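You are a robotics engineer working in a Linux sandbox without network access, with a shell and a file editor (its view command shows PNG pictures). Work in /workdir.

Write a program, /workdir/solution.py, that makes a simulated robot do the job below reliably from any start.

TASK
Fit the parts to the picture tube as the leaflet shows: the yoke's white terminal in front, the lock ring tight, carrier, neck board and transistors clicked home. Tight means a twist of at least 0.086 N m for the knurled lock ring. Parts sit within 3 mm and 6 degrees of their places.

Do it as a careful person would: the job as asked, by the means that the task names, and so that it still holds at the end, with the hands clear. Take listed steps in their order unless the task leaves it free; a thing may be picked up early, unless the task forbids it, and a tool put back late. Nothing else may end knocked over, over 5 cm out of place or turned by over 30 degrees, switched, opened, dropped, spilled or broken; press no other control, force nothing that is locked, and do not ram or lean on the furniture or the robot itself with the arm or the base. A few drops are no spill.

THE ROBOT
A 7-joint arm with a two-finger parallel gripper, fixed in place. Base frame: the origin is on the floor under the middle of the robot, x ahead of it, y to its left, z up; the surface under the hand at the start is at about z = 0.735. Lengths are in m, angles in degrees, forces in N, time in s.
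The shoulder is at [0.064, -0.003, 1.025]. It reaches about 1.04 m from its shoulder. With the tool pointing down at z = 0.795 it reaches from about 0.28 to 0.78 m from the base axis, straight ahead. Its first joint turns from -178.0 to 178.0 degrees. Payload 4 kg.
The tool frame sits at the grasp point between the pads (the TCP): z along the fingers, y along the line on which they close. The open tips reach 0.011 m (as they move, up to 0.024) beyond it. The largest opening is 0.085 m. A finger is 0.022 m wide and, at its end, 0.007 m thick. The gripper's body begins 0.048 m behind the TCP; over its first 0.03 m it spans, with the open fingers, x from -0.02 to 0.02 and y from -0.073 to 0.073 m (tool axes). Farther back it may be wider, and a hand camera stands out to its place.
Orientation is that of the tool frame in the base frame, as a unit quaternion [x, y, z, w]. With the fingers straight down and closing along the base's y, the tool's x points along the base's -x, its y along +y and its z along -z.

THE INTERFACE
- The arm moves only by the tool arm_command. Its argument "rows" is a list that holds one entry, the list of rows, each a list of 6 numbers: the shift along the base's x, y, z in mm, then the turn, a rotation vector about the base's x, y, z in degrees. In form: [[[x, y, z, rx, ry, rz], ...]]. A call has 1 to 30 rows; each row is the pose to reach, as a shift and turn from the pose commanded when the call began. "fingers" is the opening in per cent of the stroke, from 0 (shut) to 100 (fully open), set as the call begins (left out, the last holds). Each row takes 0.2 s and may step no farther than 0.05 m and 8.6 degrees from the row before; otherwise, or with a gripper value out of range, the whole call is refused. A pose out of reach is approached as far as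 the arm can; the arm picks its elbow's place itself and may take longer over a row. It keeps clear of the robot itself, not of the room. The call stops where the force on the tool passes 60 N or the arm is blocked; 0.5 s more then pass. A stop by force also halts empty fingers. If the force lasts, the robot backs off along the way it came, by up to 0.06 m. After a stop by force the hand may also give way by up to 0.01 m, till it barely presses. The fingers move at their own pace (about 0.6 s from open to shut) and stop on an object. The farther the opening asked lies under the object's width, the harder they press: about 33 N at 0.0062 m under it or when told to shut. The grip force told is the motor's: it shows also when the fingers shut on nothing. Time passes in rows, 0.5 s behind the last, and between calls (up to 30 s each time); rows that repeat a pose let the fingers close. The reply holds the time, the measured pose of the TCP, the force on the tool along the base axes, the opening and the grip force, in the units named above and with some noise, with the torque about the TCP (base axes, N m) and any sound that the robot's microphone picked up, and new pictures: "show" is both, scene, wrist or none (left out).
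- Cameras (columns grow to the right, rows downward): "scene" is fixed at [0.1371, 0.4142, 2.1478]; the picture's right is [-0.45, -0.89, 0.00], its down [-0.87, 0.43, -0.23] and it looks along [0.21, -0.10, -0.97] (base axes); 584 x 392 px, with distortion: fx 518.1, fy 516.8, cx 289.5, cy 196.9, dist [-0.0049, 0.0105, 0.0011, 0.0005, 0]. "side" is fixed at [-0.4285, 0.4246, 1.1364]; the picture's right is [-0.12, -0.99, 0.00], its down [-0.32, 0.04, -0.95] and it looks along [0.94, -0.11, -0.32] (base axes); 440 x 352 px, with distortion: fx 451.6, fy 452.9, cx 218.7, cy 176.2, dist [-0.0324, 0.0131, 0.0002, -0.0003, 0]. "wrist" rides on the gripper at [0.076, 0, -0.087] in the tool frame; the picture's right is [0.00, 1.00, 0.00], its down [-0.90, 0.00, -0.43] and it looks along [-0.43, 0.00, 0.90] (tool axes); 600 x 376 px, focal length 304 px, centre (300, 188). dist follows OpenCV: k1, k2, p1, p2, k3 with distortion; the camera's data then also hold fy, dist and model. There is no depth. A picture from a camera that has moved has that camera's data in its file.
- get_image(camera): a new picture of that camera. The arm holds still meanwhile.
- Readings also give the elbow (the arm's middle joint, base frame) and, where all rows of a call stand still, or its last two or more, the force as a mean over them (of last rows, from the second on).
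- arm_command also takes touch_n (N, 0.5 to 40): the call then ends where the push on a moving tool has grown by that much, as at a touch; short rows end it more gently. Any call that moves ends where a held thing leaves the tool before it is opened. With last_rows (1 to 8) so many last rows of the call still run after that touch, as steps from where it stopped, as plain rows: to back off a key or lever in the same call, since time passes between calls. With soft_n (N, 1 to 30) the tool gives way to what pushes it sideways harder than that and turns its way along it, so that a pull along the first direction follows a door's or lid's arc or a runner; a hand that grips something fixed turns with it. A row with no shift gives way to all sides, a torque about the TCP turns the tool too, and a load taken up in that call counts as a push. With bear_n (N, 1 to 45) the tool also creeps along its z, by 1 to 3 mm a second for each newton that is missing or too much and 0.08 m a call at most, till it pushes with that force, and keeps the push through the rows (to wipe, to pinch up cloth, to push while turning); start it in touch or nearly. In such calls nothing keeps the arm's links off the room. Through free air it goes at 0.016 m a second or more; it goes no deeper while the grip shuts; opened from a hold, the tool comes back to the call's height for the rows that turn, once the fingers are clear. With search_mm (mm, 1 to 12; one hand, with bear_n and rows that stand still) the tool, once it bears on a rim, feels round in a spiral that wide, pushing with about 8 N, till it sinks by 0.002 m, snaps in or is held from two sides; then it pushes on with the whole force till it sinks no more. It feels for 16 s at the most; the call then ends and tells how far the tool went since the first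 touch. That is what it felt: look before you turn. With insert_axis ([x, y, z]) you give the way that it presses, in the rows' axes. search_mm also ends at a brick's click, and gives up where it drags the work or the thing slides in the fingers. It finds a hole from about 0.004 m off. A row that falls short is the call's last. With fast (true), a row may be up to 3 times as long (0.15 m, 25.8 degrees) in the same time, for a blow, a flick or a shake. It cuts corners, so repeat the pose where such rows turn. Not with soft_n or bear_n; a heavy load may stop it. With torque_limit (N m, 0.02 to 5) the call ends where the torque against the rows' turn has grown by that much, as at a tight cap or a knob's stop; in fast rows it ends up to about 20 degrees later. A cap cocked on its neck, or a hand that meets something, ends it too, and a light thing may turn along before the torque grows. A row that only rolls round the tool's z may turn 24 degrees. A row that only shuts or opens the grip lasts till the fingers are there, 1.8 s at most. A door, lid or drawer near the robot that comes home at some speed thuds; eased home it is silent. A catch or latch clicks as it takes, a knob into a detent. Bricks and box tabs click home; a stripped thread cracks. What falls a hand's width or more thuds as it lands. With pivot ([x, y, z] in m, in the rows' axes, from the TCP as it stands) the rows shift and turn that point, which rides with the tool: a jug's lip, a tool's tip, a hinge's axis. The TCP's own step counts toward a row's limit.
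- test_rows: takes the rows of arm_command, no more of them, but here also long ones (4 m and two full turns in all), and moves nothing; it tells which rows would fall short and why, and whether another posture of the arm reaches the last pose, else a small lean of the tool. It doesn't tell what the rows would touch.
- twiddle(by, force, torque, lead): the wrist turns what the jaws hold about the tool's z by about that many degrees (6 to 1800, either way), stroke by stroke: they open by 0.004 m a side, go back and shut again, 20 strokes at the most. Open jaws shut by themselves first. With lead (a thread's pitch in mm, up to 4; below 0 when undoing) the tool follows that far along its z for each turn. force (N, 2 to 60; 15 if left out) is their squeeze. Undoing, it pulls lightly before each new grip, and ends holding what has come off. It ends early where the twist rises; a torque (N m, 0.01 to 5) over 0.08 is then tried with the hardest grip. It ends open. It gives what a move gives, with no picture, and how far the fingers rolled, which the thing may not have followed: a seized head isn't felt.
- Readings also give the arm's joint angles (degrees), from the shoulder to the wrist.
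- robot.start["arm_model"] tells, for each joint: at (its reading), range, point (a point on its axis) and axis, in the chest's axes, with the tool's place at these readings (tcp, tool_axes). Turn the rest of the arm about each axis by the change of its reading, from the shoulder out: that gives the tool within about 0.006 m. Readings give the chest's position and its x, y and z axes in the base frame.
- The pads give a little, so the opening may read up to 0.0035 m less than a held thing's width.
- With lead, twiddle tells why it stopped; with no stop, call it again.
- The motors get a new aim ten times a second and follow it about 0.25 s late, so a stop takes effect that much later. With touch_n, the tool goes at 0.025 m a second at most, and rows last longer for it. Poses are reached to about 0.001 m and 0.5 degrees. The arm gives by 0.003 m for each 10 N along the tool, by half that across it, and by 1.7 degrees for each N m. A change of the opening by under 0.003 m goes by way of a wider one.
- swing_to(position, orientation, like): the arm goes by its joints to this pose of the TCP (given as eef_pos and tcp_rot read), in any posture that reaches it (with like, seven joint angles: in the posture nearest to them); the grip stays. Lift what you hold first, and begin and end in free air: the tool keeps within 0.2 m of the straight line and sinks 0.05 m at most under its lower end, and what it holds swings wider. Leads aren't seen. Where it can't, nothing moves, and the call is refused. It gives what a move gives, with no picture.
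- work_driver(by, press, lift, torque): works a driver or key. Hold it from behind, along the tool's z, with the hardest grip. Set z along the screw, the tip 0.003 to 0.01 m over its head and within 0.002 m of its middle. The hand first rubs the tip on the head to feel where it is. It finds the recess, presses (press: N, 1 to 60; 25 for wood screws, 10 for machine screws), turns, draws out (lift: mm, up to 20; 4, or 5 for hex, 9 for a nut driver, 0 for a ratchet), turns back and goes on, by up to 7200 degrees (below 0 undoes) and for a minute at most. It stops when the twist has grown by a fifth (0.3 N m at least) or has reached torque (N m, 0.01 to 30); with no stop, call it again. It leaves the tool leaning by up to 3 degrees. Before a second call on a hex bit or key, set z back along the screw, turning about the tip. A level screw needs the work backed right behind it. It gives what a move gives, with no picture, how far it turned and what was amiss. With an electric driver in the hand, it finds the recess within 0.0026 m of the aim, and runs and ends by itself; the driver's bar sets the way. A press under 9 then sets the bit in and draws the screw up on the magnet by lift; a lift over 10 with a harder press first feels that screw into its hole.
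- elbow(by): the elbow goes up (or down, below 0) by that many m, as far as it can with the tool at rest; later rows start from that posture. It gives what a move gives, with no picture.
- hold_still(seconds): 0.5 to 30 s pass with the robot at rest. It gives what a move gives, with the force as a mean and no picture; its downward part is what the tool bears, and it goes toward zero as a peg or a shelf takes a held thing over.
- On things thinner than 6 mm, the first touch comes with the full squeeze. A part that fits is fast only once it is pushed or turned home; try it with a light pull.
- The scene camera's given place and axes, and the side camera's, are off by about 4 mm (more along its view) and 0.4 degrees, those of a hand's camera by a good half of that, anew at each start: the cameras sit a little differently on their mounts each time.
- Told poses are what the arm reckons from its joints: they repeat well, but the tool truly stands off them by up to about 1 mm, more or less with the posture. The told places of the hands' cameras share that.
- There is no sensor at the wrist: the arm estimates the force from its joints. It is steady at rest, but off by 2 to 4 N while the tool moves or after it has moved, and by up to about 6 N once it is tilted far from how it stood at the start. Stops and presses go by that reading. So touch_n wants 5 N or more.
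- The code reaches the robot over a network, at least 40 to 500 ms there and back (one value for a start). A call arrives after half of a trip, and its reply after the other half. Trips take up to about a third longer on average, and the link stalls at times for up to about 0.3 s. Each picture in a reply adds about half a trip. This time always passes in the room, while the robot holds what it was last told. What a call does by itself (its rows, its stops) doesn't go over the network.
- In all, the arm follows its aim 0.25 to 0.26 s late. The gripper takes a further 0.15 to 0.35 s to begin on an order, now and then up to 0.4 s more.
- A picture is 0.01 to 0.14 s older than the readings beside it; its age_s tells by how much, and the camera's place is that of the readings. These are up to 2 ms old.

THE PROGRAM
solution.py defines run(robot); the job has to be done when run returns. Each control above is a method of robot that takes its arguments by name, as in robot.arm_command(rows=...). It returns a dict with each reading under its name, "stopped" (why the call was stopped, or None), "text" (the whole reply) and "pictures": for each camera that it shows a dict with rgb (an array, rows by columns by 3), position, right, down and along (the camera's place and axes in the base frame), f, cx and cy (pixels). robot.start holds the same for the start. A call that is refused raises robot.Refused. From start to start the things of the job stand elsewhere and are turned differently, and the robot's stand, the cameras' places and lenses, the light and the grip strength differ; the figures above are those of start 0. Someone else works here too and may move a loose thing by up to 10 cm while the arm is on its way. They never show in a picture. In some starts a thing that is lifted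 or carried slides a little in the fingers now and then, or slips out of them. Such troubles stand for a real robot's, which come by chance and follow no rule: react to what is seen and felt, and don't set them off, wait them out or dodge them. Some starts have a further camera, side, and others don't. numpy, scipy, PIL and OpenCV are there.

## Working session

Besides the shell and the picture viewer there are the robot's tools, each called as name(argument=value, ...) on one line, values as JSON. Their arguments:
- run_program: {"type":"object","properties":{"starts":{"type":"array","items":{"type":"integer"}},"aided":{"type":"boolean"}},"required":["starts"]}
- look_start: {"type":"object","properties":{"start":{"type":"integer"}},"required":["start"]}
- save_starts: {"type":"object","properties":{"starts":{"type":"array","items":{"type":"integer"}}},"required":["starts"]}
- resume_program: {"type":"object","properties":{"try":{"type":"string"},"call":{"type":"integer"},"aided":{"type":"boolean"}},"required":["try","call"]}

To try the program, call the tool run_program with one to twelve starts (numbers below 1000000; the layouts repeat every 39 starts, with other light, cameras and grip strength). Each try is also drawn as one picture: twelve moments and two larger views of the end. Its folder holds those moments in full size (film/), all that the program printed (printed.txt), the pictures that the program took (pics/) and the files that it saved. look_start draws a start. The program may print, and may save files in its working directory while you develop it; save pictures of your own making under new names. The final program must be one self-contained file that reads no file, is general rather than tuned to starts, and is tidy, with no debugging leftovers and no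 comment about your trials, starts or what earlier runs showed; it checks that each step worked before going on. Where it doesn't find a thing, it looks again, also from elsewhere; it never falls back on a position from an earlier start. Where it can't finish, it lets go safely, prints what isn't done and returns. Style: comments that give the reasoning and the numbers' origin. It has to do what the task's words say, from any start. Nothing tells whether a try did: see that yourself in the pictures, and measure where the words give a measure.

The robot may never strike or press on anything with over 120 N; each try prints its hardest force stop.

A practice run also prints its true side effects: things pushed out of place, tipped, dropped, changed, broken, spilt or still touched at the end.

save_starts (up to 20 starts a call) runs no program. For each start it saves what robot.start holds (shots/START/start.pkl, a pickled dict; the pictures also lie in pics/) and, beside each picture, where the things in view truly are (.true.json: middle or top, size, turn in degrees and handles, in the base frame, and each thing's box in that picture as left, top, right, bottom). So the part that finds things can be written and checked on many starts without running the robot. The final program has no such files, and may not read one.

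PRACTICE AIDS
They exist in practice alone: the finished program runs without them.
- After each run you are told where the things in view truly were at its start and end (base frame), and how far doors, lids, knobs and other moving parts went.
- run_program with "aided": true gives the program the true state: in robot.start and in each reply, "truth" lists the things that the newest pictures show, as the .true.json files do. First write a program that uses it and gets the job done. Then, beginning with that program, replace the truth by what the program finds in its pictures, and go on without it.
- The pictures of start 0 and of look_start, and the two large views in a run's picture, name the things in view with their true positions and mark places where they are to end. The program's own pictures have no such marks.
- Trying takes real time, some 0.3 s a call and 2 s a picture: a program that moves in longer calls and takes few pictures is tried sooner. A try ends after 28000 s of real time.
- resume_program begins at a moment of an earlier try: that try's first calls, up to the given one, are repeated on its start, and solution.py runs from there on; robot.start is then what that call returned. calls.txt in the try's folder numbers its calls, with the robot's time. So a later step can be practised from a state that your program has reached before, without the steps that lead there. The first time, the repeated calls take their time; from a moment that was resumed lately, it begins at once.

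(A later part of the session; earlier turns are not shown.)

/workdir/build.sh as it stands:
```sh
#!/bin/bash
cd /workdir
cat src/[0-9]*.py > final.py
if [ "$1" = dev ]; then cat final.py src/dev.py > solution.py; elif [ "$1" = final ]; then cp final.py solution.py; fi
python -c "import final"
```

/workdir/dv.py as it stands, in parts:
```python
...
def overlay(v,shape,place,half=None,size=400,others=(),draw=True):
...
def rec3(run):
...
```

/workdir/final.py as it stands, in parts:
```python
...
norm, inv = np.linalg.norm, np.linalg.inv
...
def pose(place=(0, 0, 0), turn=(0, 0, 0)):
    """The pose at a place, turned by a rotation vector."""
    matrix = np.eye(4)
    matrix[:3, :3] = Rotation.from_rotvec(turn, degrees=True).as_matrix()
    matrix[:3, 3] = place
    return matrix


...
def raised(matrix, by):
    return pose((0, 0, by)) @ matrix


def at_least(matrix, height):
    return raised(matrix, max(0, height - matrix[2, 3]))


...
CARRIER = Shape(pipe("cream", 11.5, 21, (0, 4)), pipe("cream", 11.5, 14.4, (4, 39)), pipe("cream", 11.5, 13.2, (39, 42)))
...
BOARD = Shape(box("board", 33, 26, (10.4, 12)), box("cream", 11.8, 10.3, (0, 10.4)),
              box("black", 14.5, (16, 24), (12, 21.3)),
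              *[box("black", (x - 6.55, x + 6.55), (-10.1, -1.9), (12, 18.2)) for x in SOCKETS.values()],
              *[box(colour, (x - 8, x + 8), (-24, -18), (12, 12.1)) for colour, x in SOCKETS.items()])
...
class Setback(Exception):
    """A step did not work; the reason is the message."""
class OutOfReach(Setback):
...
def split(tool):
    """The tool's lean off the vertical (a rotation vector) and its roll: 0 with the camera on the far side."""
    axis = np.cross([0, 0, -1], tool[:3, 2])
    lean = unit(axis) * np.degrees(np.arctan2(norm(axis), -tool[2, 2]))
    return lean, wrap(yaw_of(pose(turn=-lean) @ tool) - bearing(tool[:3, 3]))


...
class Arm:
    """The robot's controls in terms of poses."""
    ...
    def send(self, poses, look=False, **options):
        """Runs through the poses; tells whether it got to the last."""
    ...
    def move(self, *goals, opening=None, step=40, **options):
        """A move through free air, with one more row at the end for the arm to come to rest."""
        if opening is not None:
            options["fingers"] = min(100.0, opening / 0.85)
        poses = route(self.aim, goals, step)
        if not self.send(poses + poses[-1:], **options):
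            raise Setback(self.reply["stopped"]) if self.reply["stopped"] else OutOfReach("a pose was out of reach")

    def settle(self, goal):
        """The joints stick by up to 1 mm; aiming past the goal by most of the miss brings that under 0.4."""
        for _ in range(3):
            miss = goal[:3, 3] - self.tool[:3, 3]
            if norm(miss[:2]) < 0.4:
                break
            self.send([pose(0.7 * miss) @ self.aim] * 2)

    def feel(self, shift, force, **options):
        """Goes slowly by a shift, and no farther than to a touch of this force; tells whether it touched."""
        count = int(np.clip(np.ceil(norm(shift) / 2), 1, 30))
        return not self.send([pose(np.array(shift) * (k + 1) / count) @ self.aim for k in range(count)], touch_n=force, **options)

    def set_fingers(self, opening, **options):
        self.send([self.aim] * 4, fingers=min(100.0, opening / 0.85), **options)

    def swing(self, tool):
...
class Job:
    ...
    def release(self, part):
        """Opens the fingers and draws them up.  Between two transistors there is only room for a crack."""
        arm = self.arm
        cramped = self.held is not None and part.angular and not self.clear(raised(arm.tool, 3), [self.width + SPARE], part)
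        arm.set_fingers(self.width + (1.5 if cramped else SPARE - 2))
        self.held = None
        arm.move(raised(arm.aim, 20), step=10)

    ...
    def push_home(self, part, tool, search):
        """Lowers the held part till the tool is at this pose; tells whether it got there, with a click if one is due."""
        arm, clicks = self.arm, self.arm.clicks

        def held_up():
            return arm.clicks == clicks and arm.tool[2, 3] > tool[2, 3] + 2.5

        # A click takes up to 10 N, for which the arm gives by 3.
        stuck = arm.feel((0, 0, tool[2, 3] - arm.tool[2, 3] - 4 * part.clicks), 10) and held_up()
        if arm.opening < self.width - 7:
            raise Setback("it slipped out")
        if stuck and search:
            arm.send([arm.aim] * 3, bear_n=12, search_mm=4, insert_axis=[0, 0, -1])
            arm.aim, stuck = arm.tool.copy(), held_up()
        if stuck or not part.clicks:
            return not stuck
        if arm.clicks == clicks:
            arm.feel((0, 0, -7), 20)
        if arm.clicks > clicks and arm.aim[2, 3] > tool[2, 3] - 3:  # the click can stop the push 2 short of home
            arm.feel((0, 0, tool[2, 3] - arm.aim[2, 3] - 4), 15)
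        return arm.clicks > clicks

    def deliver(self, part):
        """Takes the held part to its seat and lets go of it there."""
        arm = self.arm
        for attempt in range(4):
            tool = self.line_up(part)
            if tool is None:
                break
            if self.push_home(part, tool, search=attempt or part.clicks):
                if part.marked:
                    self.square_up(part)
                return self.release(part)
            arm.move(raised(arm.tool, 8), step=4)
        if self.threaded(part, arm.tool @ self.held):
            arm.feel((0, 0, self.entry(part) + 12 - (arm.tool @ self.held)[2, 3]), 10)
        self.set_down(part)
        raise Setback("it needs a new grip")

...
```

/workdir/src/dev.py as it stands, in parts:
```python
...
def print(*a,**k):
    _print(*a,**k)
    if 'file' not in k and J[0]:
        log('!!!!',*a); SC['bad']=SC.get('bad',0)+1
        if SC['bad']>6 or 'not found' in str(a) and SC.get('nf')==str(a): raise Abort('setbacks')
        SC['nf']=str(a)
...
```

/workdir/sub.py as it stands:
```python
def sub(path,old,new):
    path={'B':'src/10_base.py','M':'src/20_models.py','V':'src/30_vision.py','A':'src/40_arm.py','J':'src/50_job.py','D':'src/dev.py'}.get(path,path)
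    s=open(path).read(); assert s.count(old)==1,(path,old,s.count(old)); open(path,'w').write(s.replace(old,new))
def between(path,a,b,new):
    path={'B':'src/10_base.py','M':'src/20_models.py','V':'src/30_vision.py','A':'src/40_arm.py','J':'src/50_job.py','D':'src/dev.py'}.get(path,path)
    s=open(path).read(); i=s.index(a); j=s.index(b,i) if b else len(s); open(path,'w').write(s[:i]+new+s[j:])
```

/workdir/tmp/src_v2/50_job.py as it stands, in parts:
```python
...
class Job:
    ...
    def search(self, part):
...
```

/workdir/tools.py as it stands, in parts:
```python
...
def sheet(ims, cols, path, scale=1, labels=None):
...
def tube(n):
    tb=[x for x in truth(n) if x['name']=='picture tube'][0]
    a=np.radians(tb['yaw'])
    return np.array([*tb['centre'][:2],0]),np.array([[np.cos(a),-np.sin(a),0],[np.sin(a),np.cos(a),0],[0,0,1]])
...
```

resume_program(try="035_start179", call=254, aided=true)

```text
start 179: the program ran to its end; ended at 756 s after 38 calls; force stops 0; side effects: none; picture: runs/036_start179/film.png
truly, at the start (base frame, m): picture tube middle [0.507, -0.07, 0.848], turned -90.0 degrees; deflection yoke middle [0.427, -0.255, 0.769], turned -125.0 degrees; yoke clamp middle [0.641, -0.34, 0.751], turned 40.0 degrees; black magnet ring middle [0.542, 0.24, 0.765], turned -90.0 degrees; black magnet ring middle [0.452, 0.17, 0.765], turned -90.0 degrees; white spacer ring middle [0.452, 0.31, 0.765], turned -90.0 degrees; red magnet ring middle [0.542, 0.1, 0.765], turned -90.0 degrees; red magnet ring middle [0.452, 0.24, 0.765], turned -90.0 degrees; white spacer ring middle [0.542, 0.17, 0.765], turned -90.0 degrees; blue magnet ring middle [0.452, 0.1, 0.765], turned -90.0 degrees; blue magnet ring middle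 [0.542, 0.31, 0.765], turned -90.0 degrees; ring carrier middle [0.447, -0.338, 0.767], turned -90.0 degrees; knurled lock ring middle [0.552, -0.338, 0.751], turned -90.0 degrees; neck board middle [0.565, -0.437, 0.757], turned -79.0 degrees; red gun transistor middle [0.475, -0.435, 0.765], turned -90.0 degrees; green gun transistor middle [0.399, -0.435, 0.765], turned -90.0 degrees
truly, at the end (base frame, m): picture tube middle [0.507, -0.07, 0.848], turned -90.0 degrees; deflection yoke middle [0.508, -0.07, 0.861], turned -90.0 degrees; yoke clamp middle [0.507, -0.073, 0.889], turned -91.0 degrees; black magnet ring middle [0.507, -0.07, 0.9], turned -90.0 degrees; black magnet ring middle [0.507, -0.07, 0.903], turned -90.0 degrees; white spacer ring middle [0.507, -0.07, 0.906], turned -105.0 degrees; red magnet ring middle [0.507, -0.07, 0.912], turned -90.0 degrees; red magnet ring middle [0.507, -0.07, 0.909], turned -90.0 degrees; white spacer ring middle [0.507, -0.07, 0.915], turned -105.0 degrees; blue magnet ring middle [0.507, -0.07, 0.921], turned -90.0 degrees; blue magnet ring middle [0.507, -0.07, 0.918], turned -90.0 degrees; ring carrier middle [0.507, -0.07, 0.915], turned -15.0 degrees; knurled lock ring middle [0.507, -0.07, 0.927], turned -116.0 degrees; neck board middle [0.507, -0.07, 0.953], turned -90.0 degrees; red gun transistor middle [0.501, -0.048, 0.968], turned -91.0 degrees; green gun transistor middle [0.398, -0.435, 0.765], turned -90.0 degrees
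start [501.3 -48.3 991.4] F [-0.3, 2.2, -2.6] w 12.0 stopped in row 12: the force on the tool changed by as much as was asked; the commanded pose now lies on the row's line, as far along as the tool got ['heard: snap'] [([0.501, -0.048, 0.97], [0.957, 0.982])]
push25 [501.  -48.6 989.5] F [-0.4, 3.6, 10.6] w 12.0 None [] [([0.501, -0.048, 0.968], [0.955, 0.98])]
back [501.2 -48.4 992.1] F [1.6, -1.0, -1.5] w 12.0 None [] [([0.501, -0.048, 0.971], [0.958, 0.984])]
pull8 [500.7 -49.  998.7] F [-0.4, -0.9, -1.3] w 12.0 None ['heard: pop'] [([0.501, -0.049, 0.977], [0.964, 0.99])]
back [501.2 -49.2 994.5] F [0.9, 0.3, 2.7] w 12.0 None [] [([0.501, -0.049, 0.972], [0.96, 0.985])]
bear15 [501.1 -48.3 989.3] F [-2.1, 1.2, 14.1] w 12.0 None ['heard: snap'] [([0.501, -0.048, 0.967], [0.955, 0.98])]
wiggle(1.5, 0) [501.3 -48.3 989.3] F [-3.6, -0.3, 14.6] w 12.0 None [] [([0.501, -0.048, 0.967], [0.955, 0.98])]
wiggle(-3, 0) [501.  -48.3 989.3] F [0.9, 0.3, 14.7] w 12.0 None [] [([0.501, -0.048, 0.967], [0.955, 0.98])]
wiggle(1.5, 1.5) [501.1 -48.1 989.3] F [0.8, -1.8, 14.8] w 12.0 None [] [([0.501, -0.048, 0.967], [0.955, 0.98])]
wiggle(0, -3) [501.1 -48.3 989.3] F [0.4, 1.9, 15.2] w 12.0 None [] [([0.501, -0.048, 0.967], [0.955, 0.98])]
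wiggle(0, 1.5) [501.1 -48.3 989.3] F [-0.1, 1.1, 15.2] w 12.0 None [] [([0.501, -0.048, 0.967], [0.955, 0.98])]
open [501.1 -48.3 989.4] F [1.8, -0.3, -0.4] w 22.0 None [] [([0.501, -0.048, 0.968], [0.955, 0.98])]
up [ 501.2  -49.2 1007.4] F [1.2, 0.6, -1.5] w 22.0 None [] [([0.501, -0.048, 0.968], [0.955, 0.98])]
```

```bash
cd /workdir; cat > tmp/e.py <<'P'
from sub import *
sub('A','''    def set_fingers(self, opening, **options):
        self.send([self.aim] * 4, fingers=min(100.0, opening / 0.85), **options)
''','''    def bear(self, force, **options):
        """Presses straight down with this force."""
        self.send([self.aim] * 4, bear_n=force, insert_axis=[0, 0, -1], **options)
        self.aim = self.tool.copy()

    def set_fingers(self, opening):
        self.send([self.aim] * 4, fingers=min(100.0, opening / 0.85))
''')
between('J','''        if stuck and search:''','''    def deliver(''','''        if stuck and search:
            arm.bear(12, search_mm=4)
            stuck = held_up()
        if stuck or not part.clicks:
            return not stuck
        arm.bear(18)  # a catch clicks 2 short of home, where friction can hold the part against 10 N
        return arm.clicks > clicks

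''')
P
./py tmp/e.py; sed -n '/def push_home/,/def deliver/p' src/50_job.py; ./build.sh; cat final.py > solution.py; cat >> solution.py <<'P'

def run(robot):
    np.set_printoptions(suppress=True,precision=1)
    arm=Arm(robot)
    def rep(tag):
        r=robot.get_image(camera='wrist')
        print(tag,arm.tool[:3,3],'F',arm.reply['ft_force'],'w',round(arm.opening,1),arm.reply['stopped'],[l for l in arm.reply['text'].split('\n') if 'heard' in l],[(t['centre'],t['foot_top_z']) for t in r.get('truth') or [] if 'red gun' in t['name']])
    rep('start')
    arm.bear(18); rep('bear'); print(arm.reply['text'])
    arm.set_fingers(22); rep('open')
    arm.move(raised(arm.aim,20),step=10); rep('up')
P
```

```text
    def push_home(self, part, tool, search):
        """Lowers the held part till the tool is at this pose; tells whether it got there, with a click if one is due."""
        arm, clicks = self.arm, self.arm.clicks

        def held_up():
            return arm.clicks == clicks and arm.tool[2, 3] > tool[2, 3] + 2.5

        # A click takes up to 10 N, for which the arm gives by 3.
        stuck = arm.feel((0, 0, tool[2, 3] - arm.tool[2, 3] - 4 * part.clicks), 10) and held_up()
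        if arm.opening < self.width - 7:
            raise Setback("it slipped out")
        if stuck and search:
            arm.bear(12, search_mm=4)
            stuck = held_up()
        if stuck or not part.clicks:
            return not stuck
        arm.bear(18)  # a catch clicks 2 short of home, where friction can hold the part against 10 N
        return arm.clicks > clicks

    def deliver(self, part):
```

resume_program(try="035_start179", call=254, aided=true)

```text
start 179: the program ran to its end; ended at 731 s after 7 calls; force stops 0; side effects: none; picture: runs/037_start179/film.png
truly, at the start (base frame, m): picture tube middle [0.507, -0.07, 0.848], turned -90.0 degrees; deflection yoke middle [0.427, -0.255, 0.769], turned -125.0 degrees; yoke clamp middle [0.641, -0.34, 0.751], turned 40.0 degrees; black magnet ring middle [0.542, 0.24, 0.765], turned -90.0 degrees; black magnet ring middle [0.452, 0.17, 0.765], turned -90.0 degrees; white spacer ring middle [0.452, 0.31, 0.765], turned -90.0 degrees; red magnet ring middle [0.542, 0.1, 0.765], turned -90.0 degrees; red magnet ring middle [0.452, 0.24, 0.765], turned -90.0 degrees; white spacer ring middle [0.542, 0.17, 0.765], turned -90.0 degrees; blue magnet ring middle [0.452, 0.1, 0.765], turned -90.0 degrees; blue magnet ring middle [0.542, 0.31, 0.765], turned -90.0 degrees; ring carrier middle [0.447, -0.338, 0.767], turned -90.0 degrees; knurled lock ring middle [0.552, -0.338, 0.751], turned -90.0 degrees; neck board middle [0.565, -0.437, 0.757], turned -79.0 degrees; red gun transistor middle [0.475, -0.435, 0.765], turned -90.0 degrees; green gun transistor middle [0.399, -0.435, 0.765], turned -90.0 degrees
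truly, at the end (base frame, m): picture tube middle [0.507, -0.07, 0.848], turned -90.0 degrees; deflection yoke middle [0.508, -0.07, 0.861], turned -90.0 degrees; yoke clamp middle [0.507, -0.073, 0.889], turned -91.0 degrees; black magnet ring middle [0.507, -0.07, 0.9], turned -90.0 degrees; black magnet ring middle [0.507, -0.07, 0.903], turned -90.0 degrees; red magnet ring middle [0.507, -0.07, 0.912], turned -90.0 degrees; red magnet ring middle [0.507, -0.07, 0.909], turned -90.0 degrees; white spacer ring middle [0.507, -0.07, 0.915], turned -105.0 degrees; blue magnet ring middle [0.507, -0.07, 0.921], turned -90.0 degrees; blue magnet ring middle [0.507, -0.07, 0.918], turned -90.0 degrees; ring carrier middle [0.507, -0.07, 0.915], turned -15.0 degrees; knurled lock ring middle [0.507, -0.07, 0.927], turned -116.0 degrees; neck board middle [0.507, -0.07, 0.953], turned -90.0 degrees; red gun transistor middle [0.501, -0.048, 0.968], turned -91.0 degrees; green gun transistor middle [0.398, -0.435, 0.765], turned -90.0 degrees; blue gun transistor middle [0.436, -0.435, 0.765], turned -90.0 degrees
start [501.3 -48.3 991.4] F [0.2, 2.1, -4.4] w 12.0 stopped in row 12: the force on the tool changed by as much as was asked; the commanded pose now lies on the row's line, as far along as the tool got ['heard: snap'] [([0.501, -0.048, 0.97], [0.957, 0.982])]
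bear [501.1 -48.6 989.3] F [-3.7, 2.9, 18.9] w 12.0 None [] [([0.501, -0.048, 0.967], [0.955, 0.98])]
t: 726.6
eef_pos: [0.5011, -0.0486, 0.9893]
tcp_rot: [-0.705, 0.71, 0.004, 0.003]
ft_force: [-3.7, 2.9, 18.9]
mean force: [-2.39, 2.66, 11.92]
ft_torque: [0.12, 0.08, 0.23]
width: 0.012
finger_force: 26.9
joint angles: [6.9, 21.7, 19.5, 91.2, -8.1, 68.7, -76.2]
elbow: [0.217, 0.013, 1.415]
joints allow a turn about the tool's z of: [150.0, -320.0]
chest position: [-0.0007, -0.0001, 1.0247]
chest axes: [[1.0, 0.0, 0.0004], [0.0, 1.0, -0.0001], [-0.0004, 0.0001, 1.0]]
open [500.9 -48.3 988.7] F [0.3, 0.1, -0.5] w 22.0 None [] [([0.501, -0.048, 0.968], [0.955, 0.981])]
up [501.  -48.4 998.1] F [1.1, -0.6, -0.7] w 22.0 None [] [([0.501, -0.048, 0.968], [0.955, 0.981])]
```

```bash
cd /workdir; cat final.py > solution.py; cat >> solution.py <<'P'

def run(robot):
    np.set_printoptions(suppress=True,precision=1)
    arm=Arm(robot)
    def rep(tag):
        print(tag,arm.reply['t'],arm.tool[:3,3],'aim',arm.aim[:3,3],'F',arm.reply['ft_force'],'w',round(arm.opening,1),arm.reply['stopped'])
    rep('start')
    arm.bear(18); rep('bear')
    arm.send([arm.aim]*4); rep('still')
    arm.set_fingers(22); rep('open')
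    arm.send([arm.aim]*10); rep('still')
    arm.send([arm.aim]*10); rep('still')
    arm.move(raised(arm.aim,20),step=10); rep('up')
    arm.send([arm.aim]*10); rep('still')
    arm.move(raised(arm.aim,20),step=10); rep('up')
    arm.send([arm.aim]*10); rep('still')
P
```

```text
(no output)
```

resume_program(try="035_start179", call=254, aided=false)

```text
start 179: the program ran to its end; ended at 743 s after 9 calls; force stops 0; side effects: none; picture: runs/038_start179/film.png
truly, at the start (base frame, m): picture tube middle [0.507, -0.07, 0.848], turned -90.0 degrees; deflection yoke middle [0.427, -0.255, 0.769], turned -125.0 degrees; yoke clamp middle [0.641, -0.34, 0.751], turned 40.0 degrees; black magnet ring middle [0.542, 0.24, 0.765], turned -90.0 degrees; black magnet ring middle [0.452, 0.17, 0.765], turned -90.0 degrees; white spacer ring middle [0.452, 0.31, 0.765], turned -90.0 degrees; red magnet ring middle [0.542, 0.1, 0.765], turned -90.0 degrees; red magnet ring middle [0.452, 0.24, 0.765], turned -90.0 degrees; white spacer ring middle [0.542, 0.17, 0.765], turned -90.0 degrees; blue magnet ring middle [0.452, 0.1, 0.765], turned -90.0 degrees; blue magnet ring middle [0.542, 0.31, 0.765], turned -90.0 degrees; ring carrier middle [0.447, -0.338, 0.767], turned -90.0 degrees; knurled lock ring middle [0.552, -0.338, 0.751], turned -90.0 degrees; neck board middle [0.565, -0.437, 0.757], turned -79.0 degrees; red gun transistor middle [0.475, -0.435, 0.765], turned -90.0 degrees; green gun transistor middle [0.399, -0.435, 0.765], turned -90.0 degrees
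truly, at the end (base frame, m): picture tube middle [0.507, -0.07, 0.848], turned -90.0 degrees; deflection yoke middle [0.508, -0.07, 0.861], turned -90.0 degrees; yoke clamp middle [0.507, -0.073, 0.889], turned -91.0 degrees; black magnet ring middle [0.507, -0.07, 0.9], turned -90.0 degrees; black magnet ring middle [0.507, -0.07, 0.903], turned -90.0 degrees; red magnet ring middle [0.507, -0.07, 0.912], turned -90.0 degrees; red magnet ring middle [0.507, -0.07, 0.909], turned -90.0 degrees; white spacer ring middle [0.507, -0.07, 0.915], turned -105.0 degrees; blue magnet ring middle [0.507, -0.07, 0.921], turned -90.0 degrees; blue magnet ring middle [0.507, -0.07, 0.918], turned -90.0 degrees; ring carrier middle [0.507, -0.07, 0.915], turned -15.0 degrees; knurled lock ring middle [0.507, -0.07, 0.927], turned -116.0 degrees; neck board middle [0.507, -0.07, 0.953], turned -90.0 degrees; red gun transistor middle [0.501, -0.048, 0.968], turned -91.0 degrees; green gun transistor middle [0.398, -0.435, 0.765], turned -90.0 degrees; blue gun transistor middle [0.436, -0.435, 0.765], turned -90.0 degrees
start 725.1 [501.3 -48.3 991.4] aim [501.3 -48.3 991.4] F [0.2, 2.1, -4.4] w 12.0 stopped in row 12: the force on the tool changed by as much as was asked; the commanded pose now lies on the row's line, as far along as the tool got
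bear 726.5 [500.7 -48.4 989.2] aim [500.7 -48.4 989.2] F [-3.4, 2.2, 17.7] w 12.0 None
still 727.9 [500.8 -48.4 989.2] aim [500.7 -48.4 989.2] F [-3.1, 2.6, 17.5] w 12.0 None
open 730.1 [501.  -48.4 988.6] aim [500.7 -48.4 989.2] F [0.3, -1.5, 0.6] w 22.0 None
still 732.6 [501.  -48.4 988.6] aim [500.7 -48.4 989.2] F [0.3, -1.8, -0.5] w 22.0 None
still 735.2 [501.  -48.4 988.6] aim [500.7 -48.4 989.2] F [-0.1, -1.6, -0.4] w 22.0 None
up 736.6 [501.  -48.7 999.2] aim [ 500.7  -48.4 1009.2] F [0.5, -0.2, 0.0] w 22.0 None
still 739.2 [501.  -48.7 999. ] aim [ 500.7  -48.4 1009.2] F [-0.2, -0.5, -0.1] w 22.0 None
up 740.3 [ 501.2  -48.5 1019.2] aim [ 500.7  -48.4 1029.2] F [0.5, -1.1, -1.2] w 22.0 None
still 742.9 [ 501.1  -48.6 1019. ] aim [ 500.7  -48.4 1029.2] F [1.6, -1.2, -1.3] w 22.0 None
```

```bash
cd /workdir; cat > tmp/e.py <<'P'
from sub import *
sub('A','''    def bear(self, force, **options):
        """Presses straight down with this force."""
        self.send([self.aim] * 4, bear_n=force, insert_axis=[0, 0, -1], **options)
        self.aim = self.tool.copy()
''','''    def search(self):
        """Bears straight down and feels round for a hole."""
        self.send([self.aim] * 3, bear_n=12, search_mm=4, insert_axis=[0, 0, -1])
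        self.aim = self.tool.copy()
''')
sub('A','''OutOfReach("a pose was out of reach")
''','''OutOfReach("a pose was out of reach")
        if norm((self.tool - self.aim)[:3, 3]) > 4:  # bearing on a thing shifts the commanded pose untold
            self.aim = self.tool.copy()
''')
sub('A','''    def feel(self, shift, force, **options):''','''    def feel(self, shift, force):''')
sub('A','''touch_n=force, **options)''','''touch_n=force)''')
between('J','''        # A click takes up to 10 N, for which''','''    def deliver(''','''        # A click takes up to 10 N, for which the arm gives by 4.
        stuck = arm.feel((0, 0, tool[2, 3] - arm.tool[2, 3] - 4 * part.clicks), 10) and held_up()
        if arm.opening < self.width - 7:
            raise Setback("it slipped out")
        if stuck and search:
            arm.search()
            stuck = held_up()
        if stuck or not part.clicks:
            return not stuck
        # A catch clicks 2 short of home, and friction can hold the part there.  Aiming 10 past home gives some 18 N.
        arm.feel((0, 0, tool[2, 3] - 10 - arm.aim[2, 3]), 20)
        return arm.clicks > clicks

''')
P
./py tmp/e.py; ./build.sh; cat final.py > solution.py; cat >> solution.py <<'P'

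def run(robot):
    np.set_printoptions(suppress=True,precision=1)
    arm=Arm(robot)
    def rep(tag):
        r=robot.get_image(camera='wrist')
        print(tag,arm.reply['t'],arm.tool[:3,3],'aim',arm.aim[:3,3],'F',arm.reply['ft_force'],'w',round(arm.opening,1),arm.reply['stopped'],[(t['centre'],t['foot_top_z']) for t in r.get('truth') or [] if 'red gun' in t['name']])
    rep('start')
    arm.feel((0,0,990.5-10-arm.aim[2,3]),20); rep('push')
    arm.set_fingers(22); rep('open')
    arm.move(raised(arm.aim,20),step=10); rep('up')
    arm.move(raised(arm.aim,20),step=10); rep('up')
P
```

```text
(no output)
```

resume_program(try="035_start179", call=254, aided=true)

```text
start 179: the program ran to its end; ended at 732 s after 9 calls; force stops 0; side effects: none; picture: runs/039_start179/film.png
truly, at the start (base frame, m): picture tube middle [0.507, -0.07, 0.848], turned -90.0 degrees; deflection yoke middle [0.427, -0.255, 0.769], turned -125.0 degrees; yoke clamp middle [0.641, -0.34, 0.751], turned 40.0 degrees; black magnet ring middle [0.542, 0.24, 0.765], turned -90.0 degrees; black magnet ring middle [0.452, 0.17, 0.765], turned -90.0 degrees; white spacer ring middle [0.452, 0.31, 0.765], turned -90.0 degrees; red magnet ring middle [0.542, 0.1, 0.765], turned -90.0 degrees; red magnet ring middle [0.452, 0.24, 0.765], turned -90.0 degrees; white spacer ring middle [0.542, 0.17, 0.765], turned -90.0 degrees; blue magnet ring middle [0.452, 0.1, 0.765], turned -90.0 degrees; blue magnet ring middle [0.542, 0.31, 0.765], turned -90.0 degrees; ring carrier middle [0.447, -0.338, 0.767], turned -90.0 degrees; knurled lock ring middle [0.552, -0.338, 0.751], turned -90.0 degrees; neck board middle [0.565, -0.437, 0.757], turned -79.0 degrees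; red gun transistor middle [0.475, -0.435, 0.765], turned -90.0 degrees; green gun transistor middle [0.399, -0.435, 0.765], turned -90.0 degrees
truly, at the end (base frame, m): picture tube middle [0.507, -0.07, 0.848], turned -90.0 degrees; deflection yoke middle [0.508, -0.07, 0.861], turned -90.0 degrees; yoke clamp middle [0.507, -0.073, 0.889], turned -91.0 degrees; black magnet ring middle [0.507, -0.07, 0.9], turned -90.0 degrees; black magnet ring middle [0.507, -0.07, 0.903], turned -90.0 degrees; red magnet ring middle [0.507, -0.07, 0.912], turned -90.0 degrees; red magnet ring middle [0.507, -0.07, 0.909], turned -90.0 degrees; white spacer ring middle [0.507, -0.07, 0.915], turned -105.0 degrees; blue magnet ring middle [0.507, -0.07, 0.921], turned -90.0 degrees; blue magnet ring middle [0.507, -0.07, 0.918], turned -90.0 degrees; ring carrier middle [0.507, -0.07, 0.915], turned -15.0 degrees; knurled lock ring middle [0.507, -0.07, 0.927], turned -116.0 degrees; neck board middle [0.507, -0.07, 0.953], turned -90.0 degrees; red gun transistor middle [0.501, -0.048, 0.968], turned -91.0 degrees; green gun transistor middle [0.398, -0.435, 0.765], turned -90.0 degrees; blue gun transistor middle [0.436, -0.435, 0.765], turned -90.0 degrees
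start 725.1 [501.3 -48.3 991.4] aim [501.3 -48.3 991.4] F [0.2, 2.1, -4.4] w 12.0 stopped in row 12: the force on the tool changed by as much as was asked; the commanded pose now lies on the row's line, as far along as the tool got [([0.501, -0.048, 0.97], [0.957, 0.982])]
push 727.0 [501.1 -48.6 989.5] aim [501.3 -48.3 980.5] F [-1.3, 2.7, 12.3] w 12.0 None [([0.501, -0.048, 0.968], [0.955, 0.98])]
open 729.3 [501.  -48.7 989.6] aim [501.3 -48.3 980.5] F [1.0, -0.8, 0.4] w 22.0 None [([0.501, -0.048, 0.968], [0.955, 0.98])]
up 730.8 [ 501.2  -48.5 1002.4] aim [ 501.3  -48.3 1000.5] F [1.1, -0.9, -0.8] w 22.0 None [([0.501, -0.048, 0.968], [0.955, 0.98])]
up 732.3 [ 500.9  -48.7 1022.6] aim [ 501.3  -48.3 1020.5] F [0.6, -0.7, -1.7] w 22.0 None [([0.501, -0.048, 0.968], [0.955, 0.98])]
```

```bash
cd /workdir; cat > tmp/e.py <<'P'
from sub import *
sub('A','''        if norm((self.tool - self.aim)[:3, 3]) > 4:  # bearing on a thing shifts the commanded pose untold''','''        if norm((self.tool - self.aim)[:3, 3]) > 3:  # pressing on a thing can shift the commanded pose untold''')
sub('A','''            if norm(miss[:2]) < 0.4:''','''            if norm(miss[:2]) < 0.4 and abs(miss[2]) < 1:''')
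sub('J','''Aiming 10 past home gives some 18 N.
        arm.feel((0, 0, tool[2, 3] - 10 - arm.aim[2, 3]), 20)''','''Aiming 11 past home gives some 15 N.
        arm.feel((0, 0, tool[2, 3] - 11 - arm.aim[2, 3]), 20)''')
sub('J','''        self.held = None
        arm.move(raised(arm.aim, 20), step=10)''','''        self.held = None
        arm.move(at_least(arm.aim, arm.tool[2, 3] + 25), step=10)''')
P
./py tmp/e.py; ./build.sh dev; awk 'length>120' final.py | wc -l;  awk 'length>130' final.py | wc -l; awk 'length>120 {print FILENAME":"FNR": "length}' src/[0-9]*.py | tr '\n' ' '; python -m pyflakes final.py 2>&1 | head
```

```text
39
9
src/20_models.py:100: 122 src/20_models.py:154: 121 src/20_models.py:249: 132 src/20_models.py:255: 126 src/20_models.py:257: 133 src/30_vision.py:84: 121 src/30_vision.py:144: 131 src/30_vision.py:252: 132 src/30_vision.py:268: 136 src/30_vision.py:310: 125 src/30_vision.py:323: 128 src/30_vision.py:379: 137 src/30_vision.py:404: 121 src/30_vision.py:424: 131 src/30_vision.py:439: 121 src/30_vision.py:440: 121 src/40_arm.py:47: 123 src/40_arm.py:54: 130 src/40_arm.py:87: 124 src/40_arm.py:134: 121 src/40_arm.py:158: 128 src/40_arm.py:160: 125 src/50_job.py:66: 121 src/50_job.py:114: 123 src/50_job.py:145: 123 src/50_job.py:170: 122 src/50_job.py:173: 130 src/50_job.py:179: 133 src/50_job.py:251: 129 src/50_job.py:266: 125 src/50_job.py:273: 122 src/50_job.py:302: 135 src/50_job.py:321: 121 src/50_job.py:341: 123 src/50_job.py:355: 123 src/50_job.py:382: 122 src/50_job.py:411: 125 src/50_job.py:450: 124 src/50_job.py:500: 121 
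python3.13: No module named pyflakes
```

```bash
cd /workdir; cat > tmp/e.py <<'P'
from dv import *
ims=[];lab=[]
for run in ('035_start160','035_start157','035_start190'):
    V=rec3(run)
    v=V[-1]; ims.append(overlay(v,BOARD,v.tube@pose((0,0,950)),size=420,draw=False)); lab.append(run)
for run in ('035_start160','035_start157','035_start190'):
    V=rec3(run)
    v=[v for v in V if v.n==2 and v.tag=='inspect'][-1]; ims.append(overlay(v,CARRIER,v.tube@pose((0,0,894)),size=420,draw=False)); lab.append(run)
for run in ('035_start160','035_start157','035_start190'):
    V=rec3(run)
    v=[v for v in V if v.n==2 and v.tag=='close_in'][-1]; ims.append(overlay(v,CARRIER,v.place,size=420,draw=False)); lab.append(run)
sheet(ims,3,'tmp/o.png',labels=lab)
P
./py tmp/e.py
```

```text
(no output)
```

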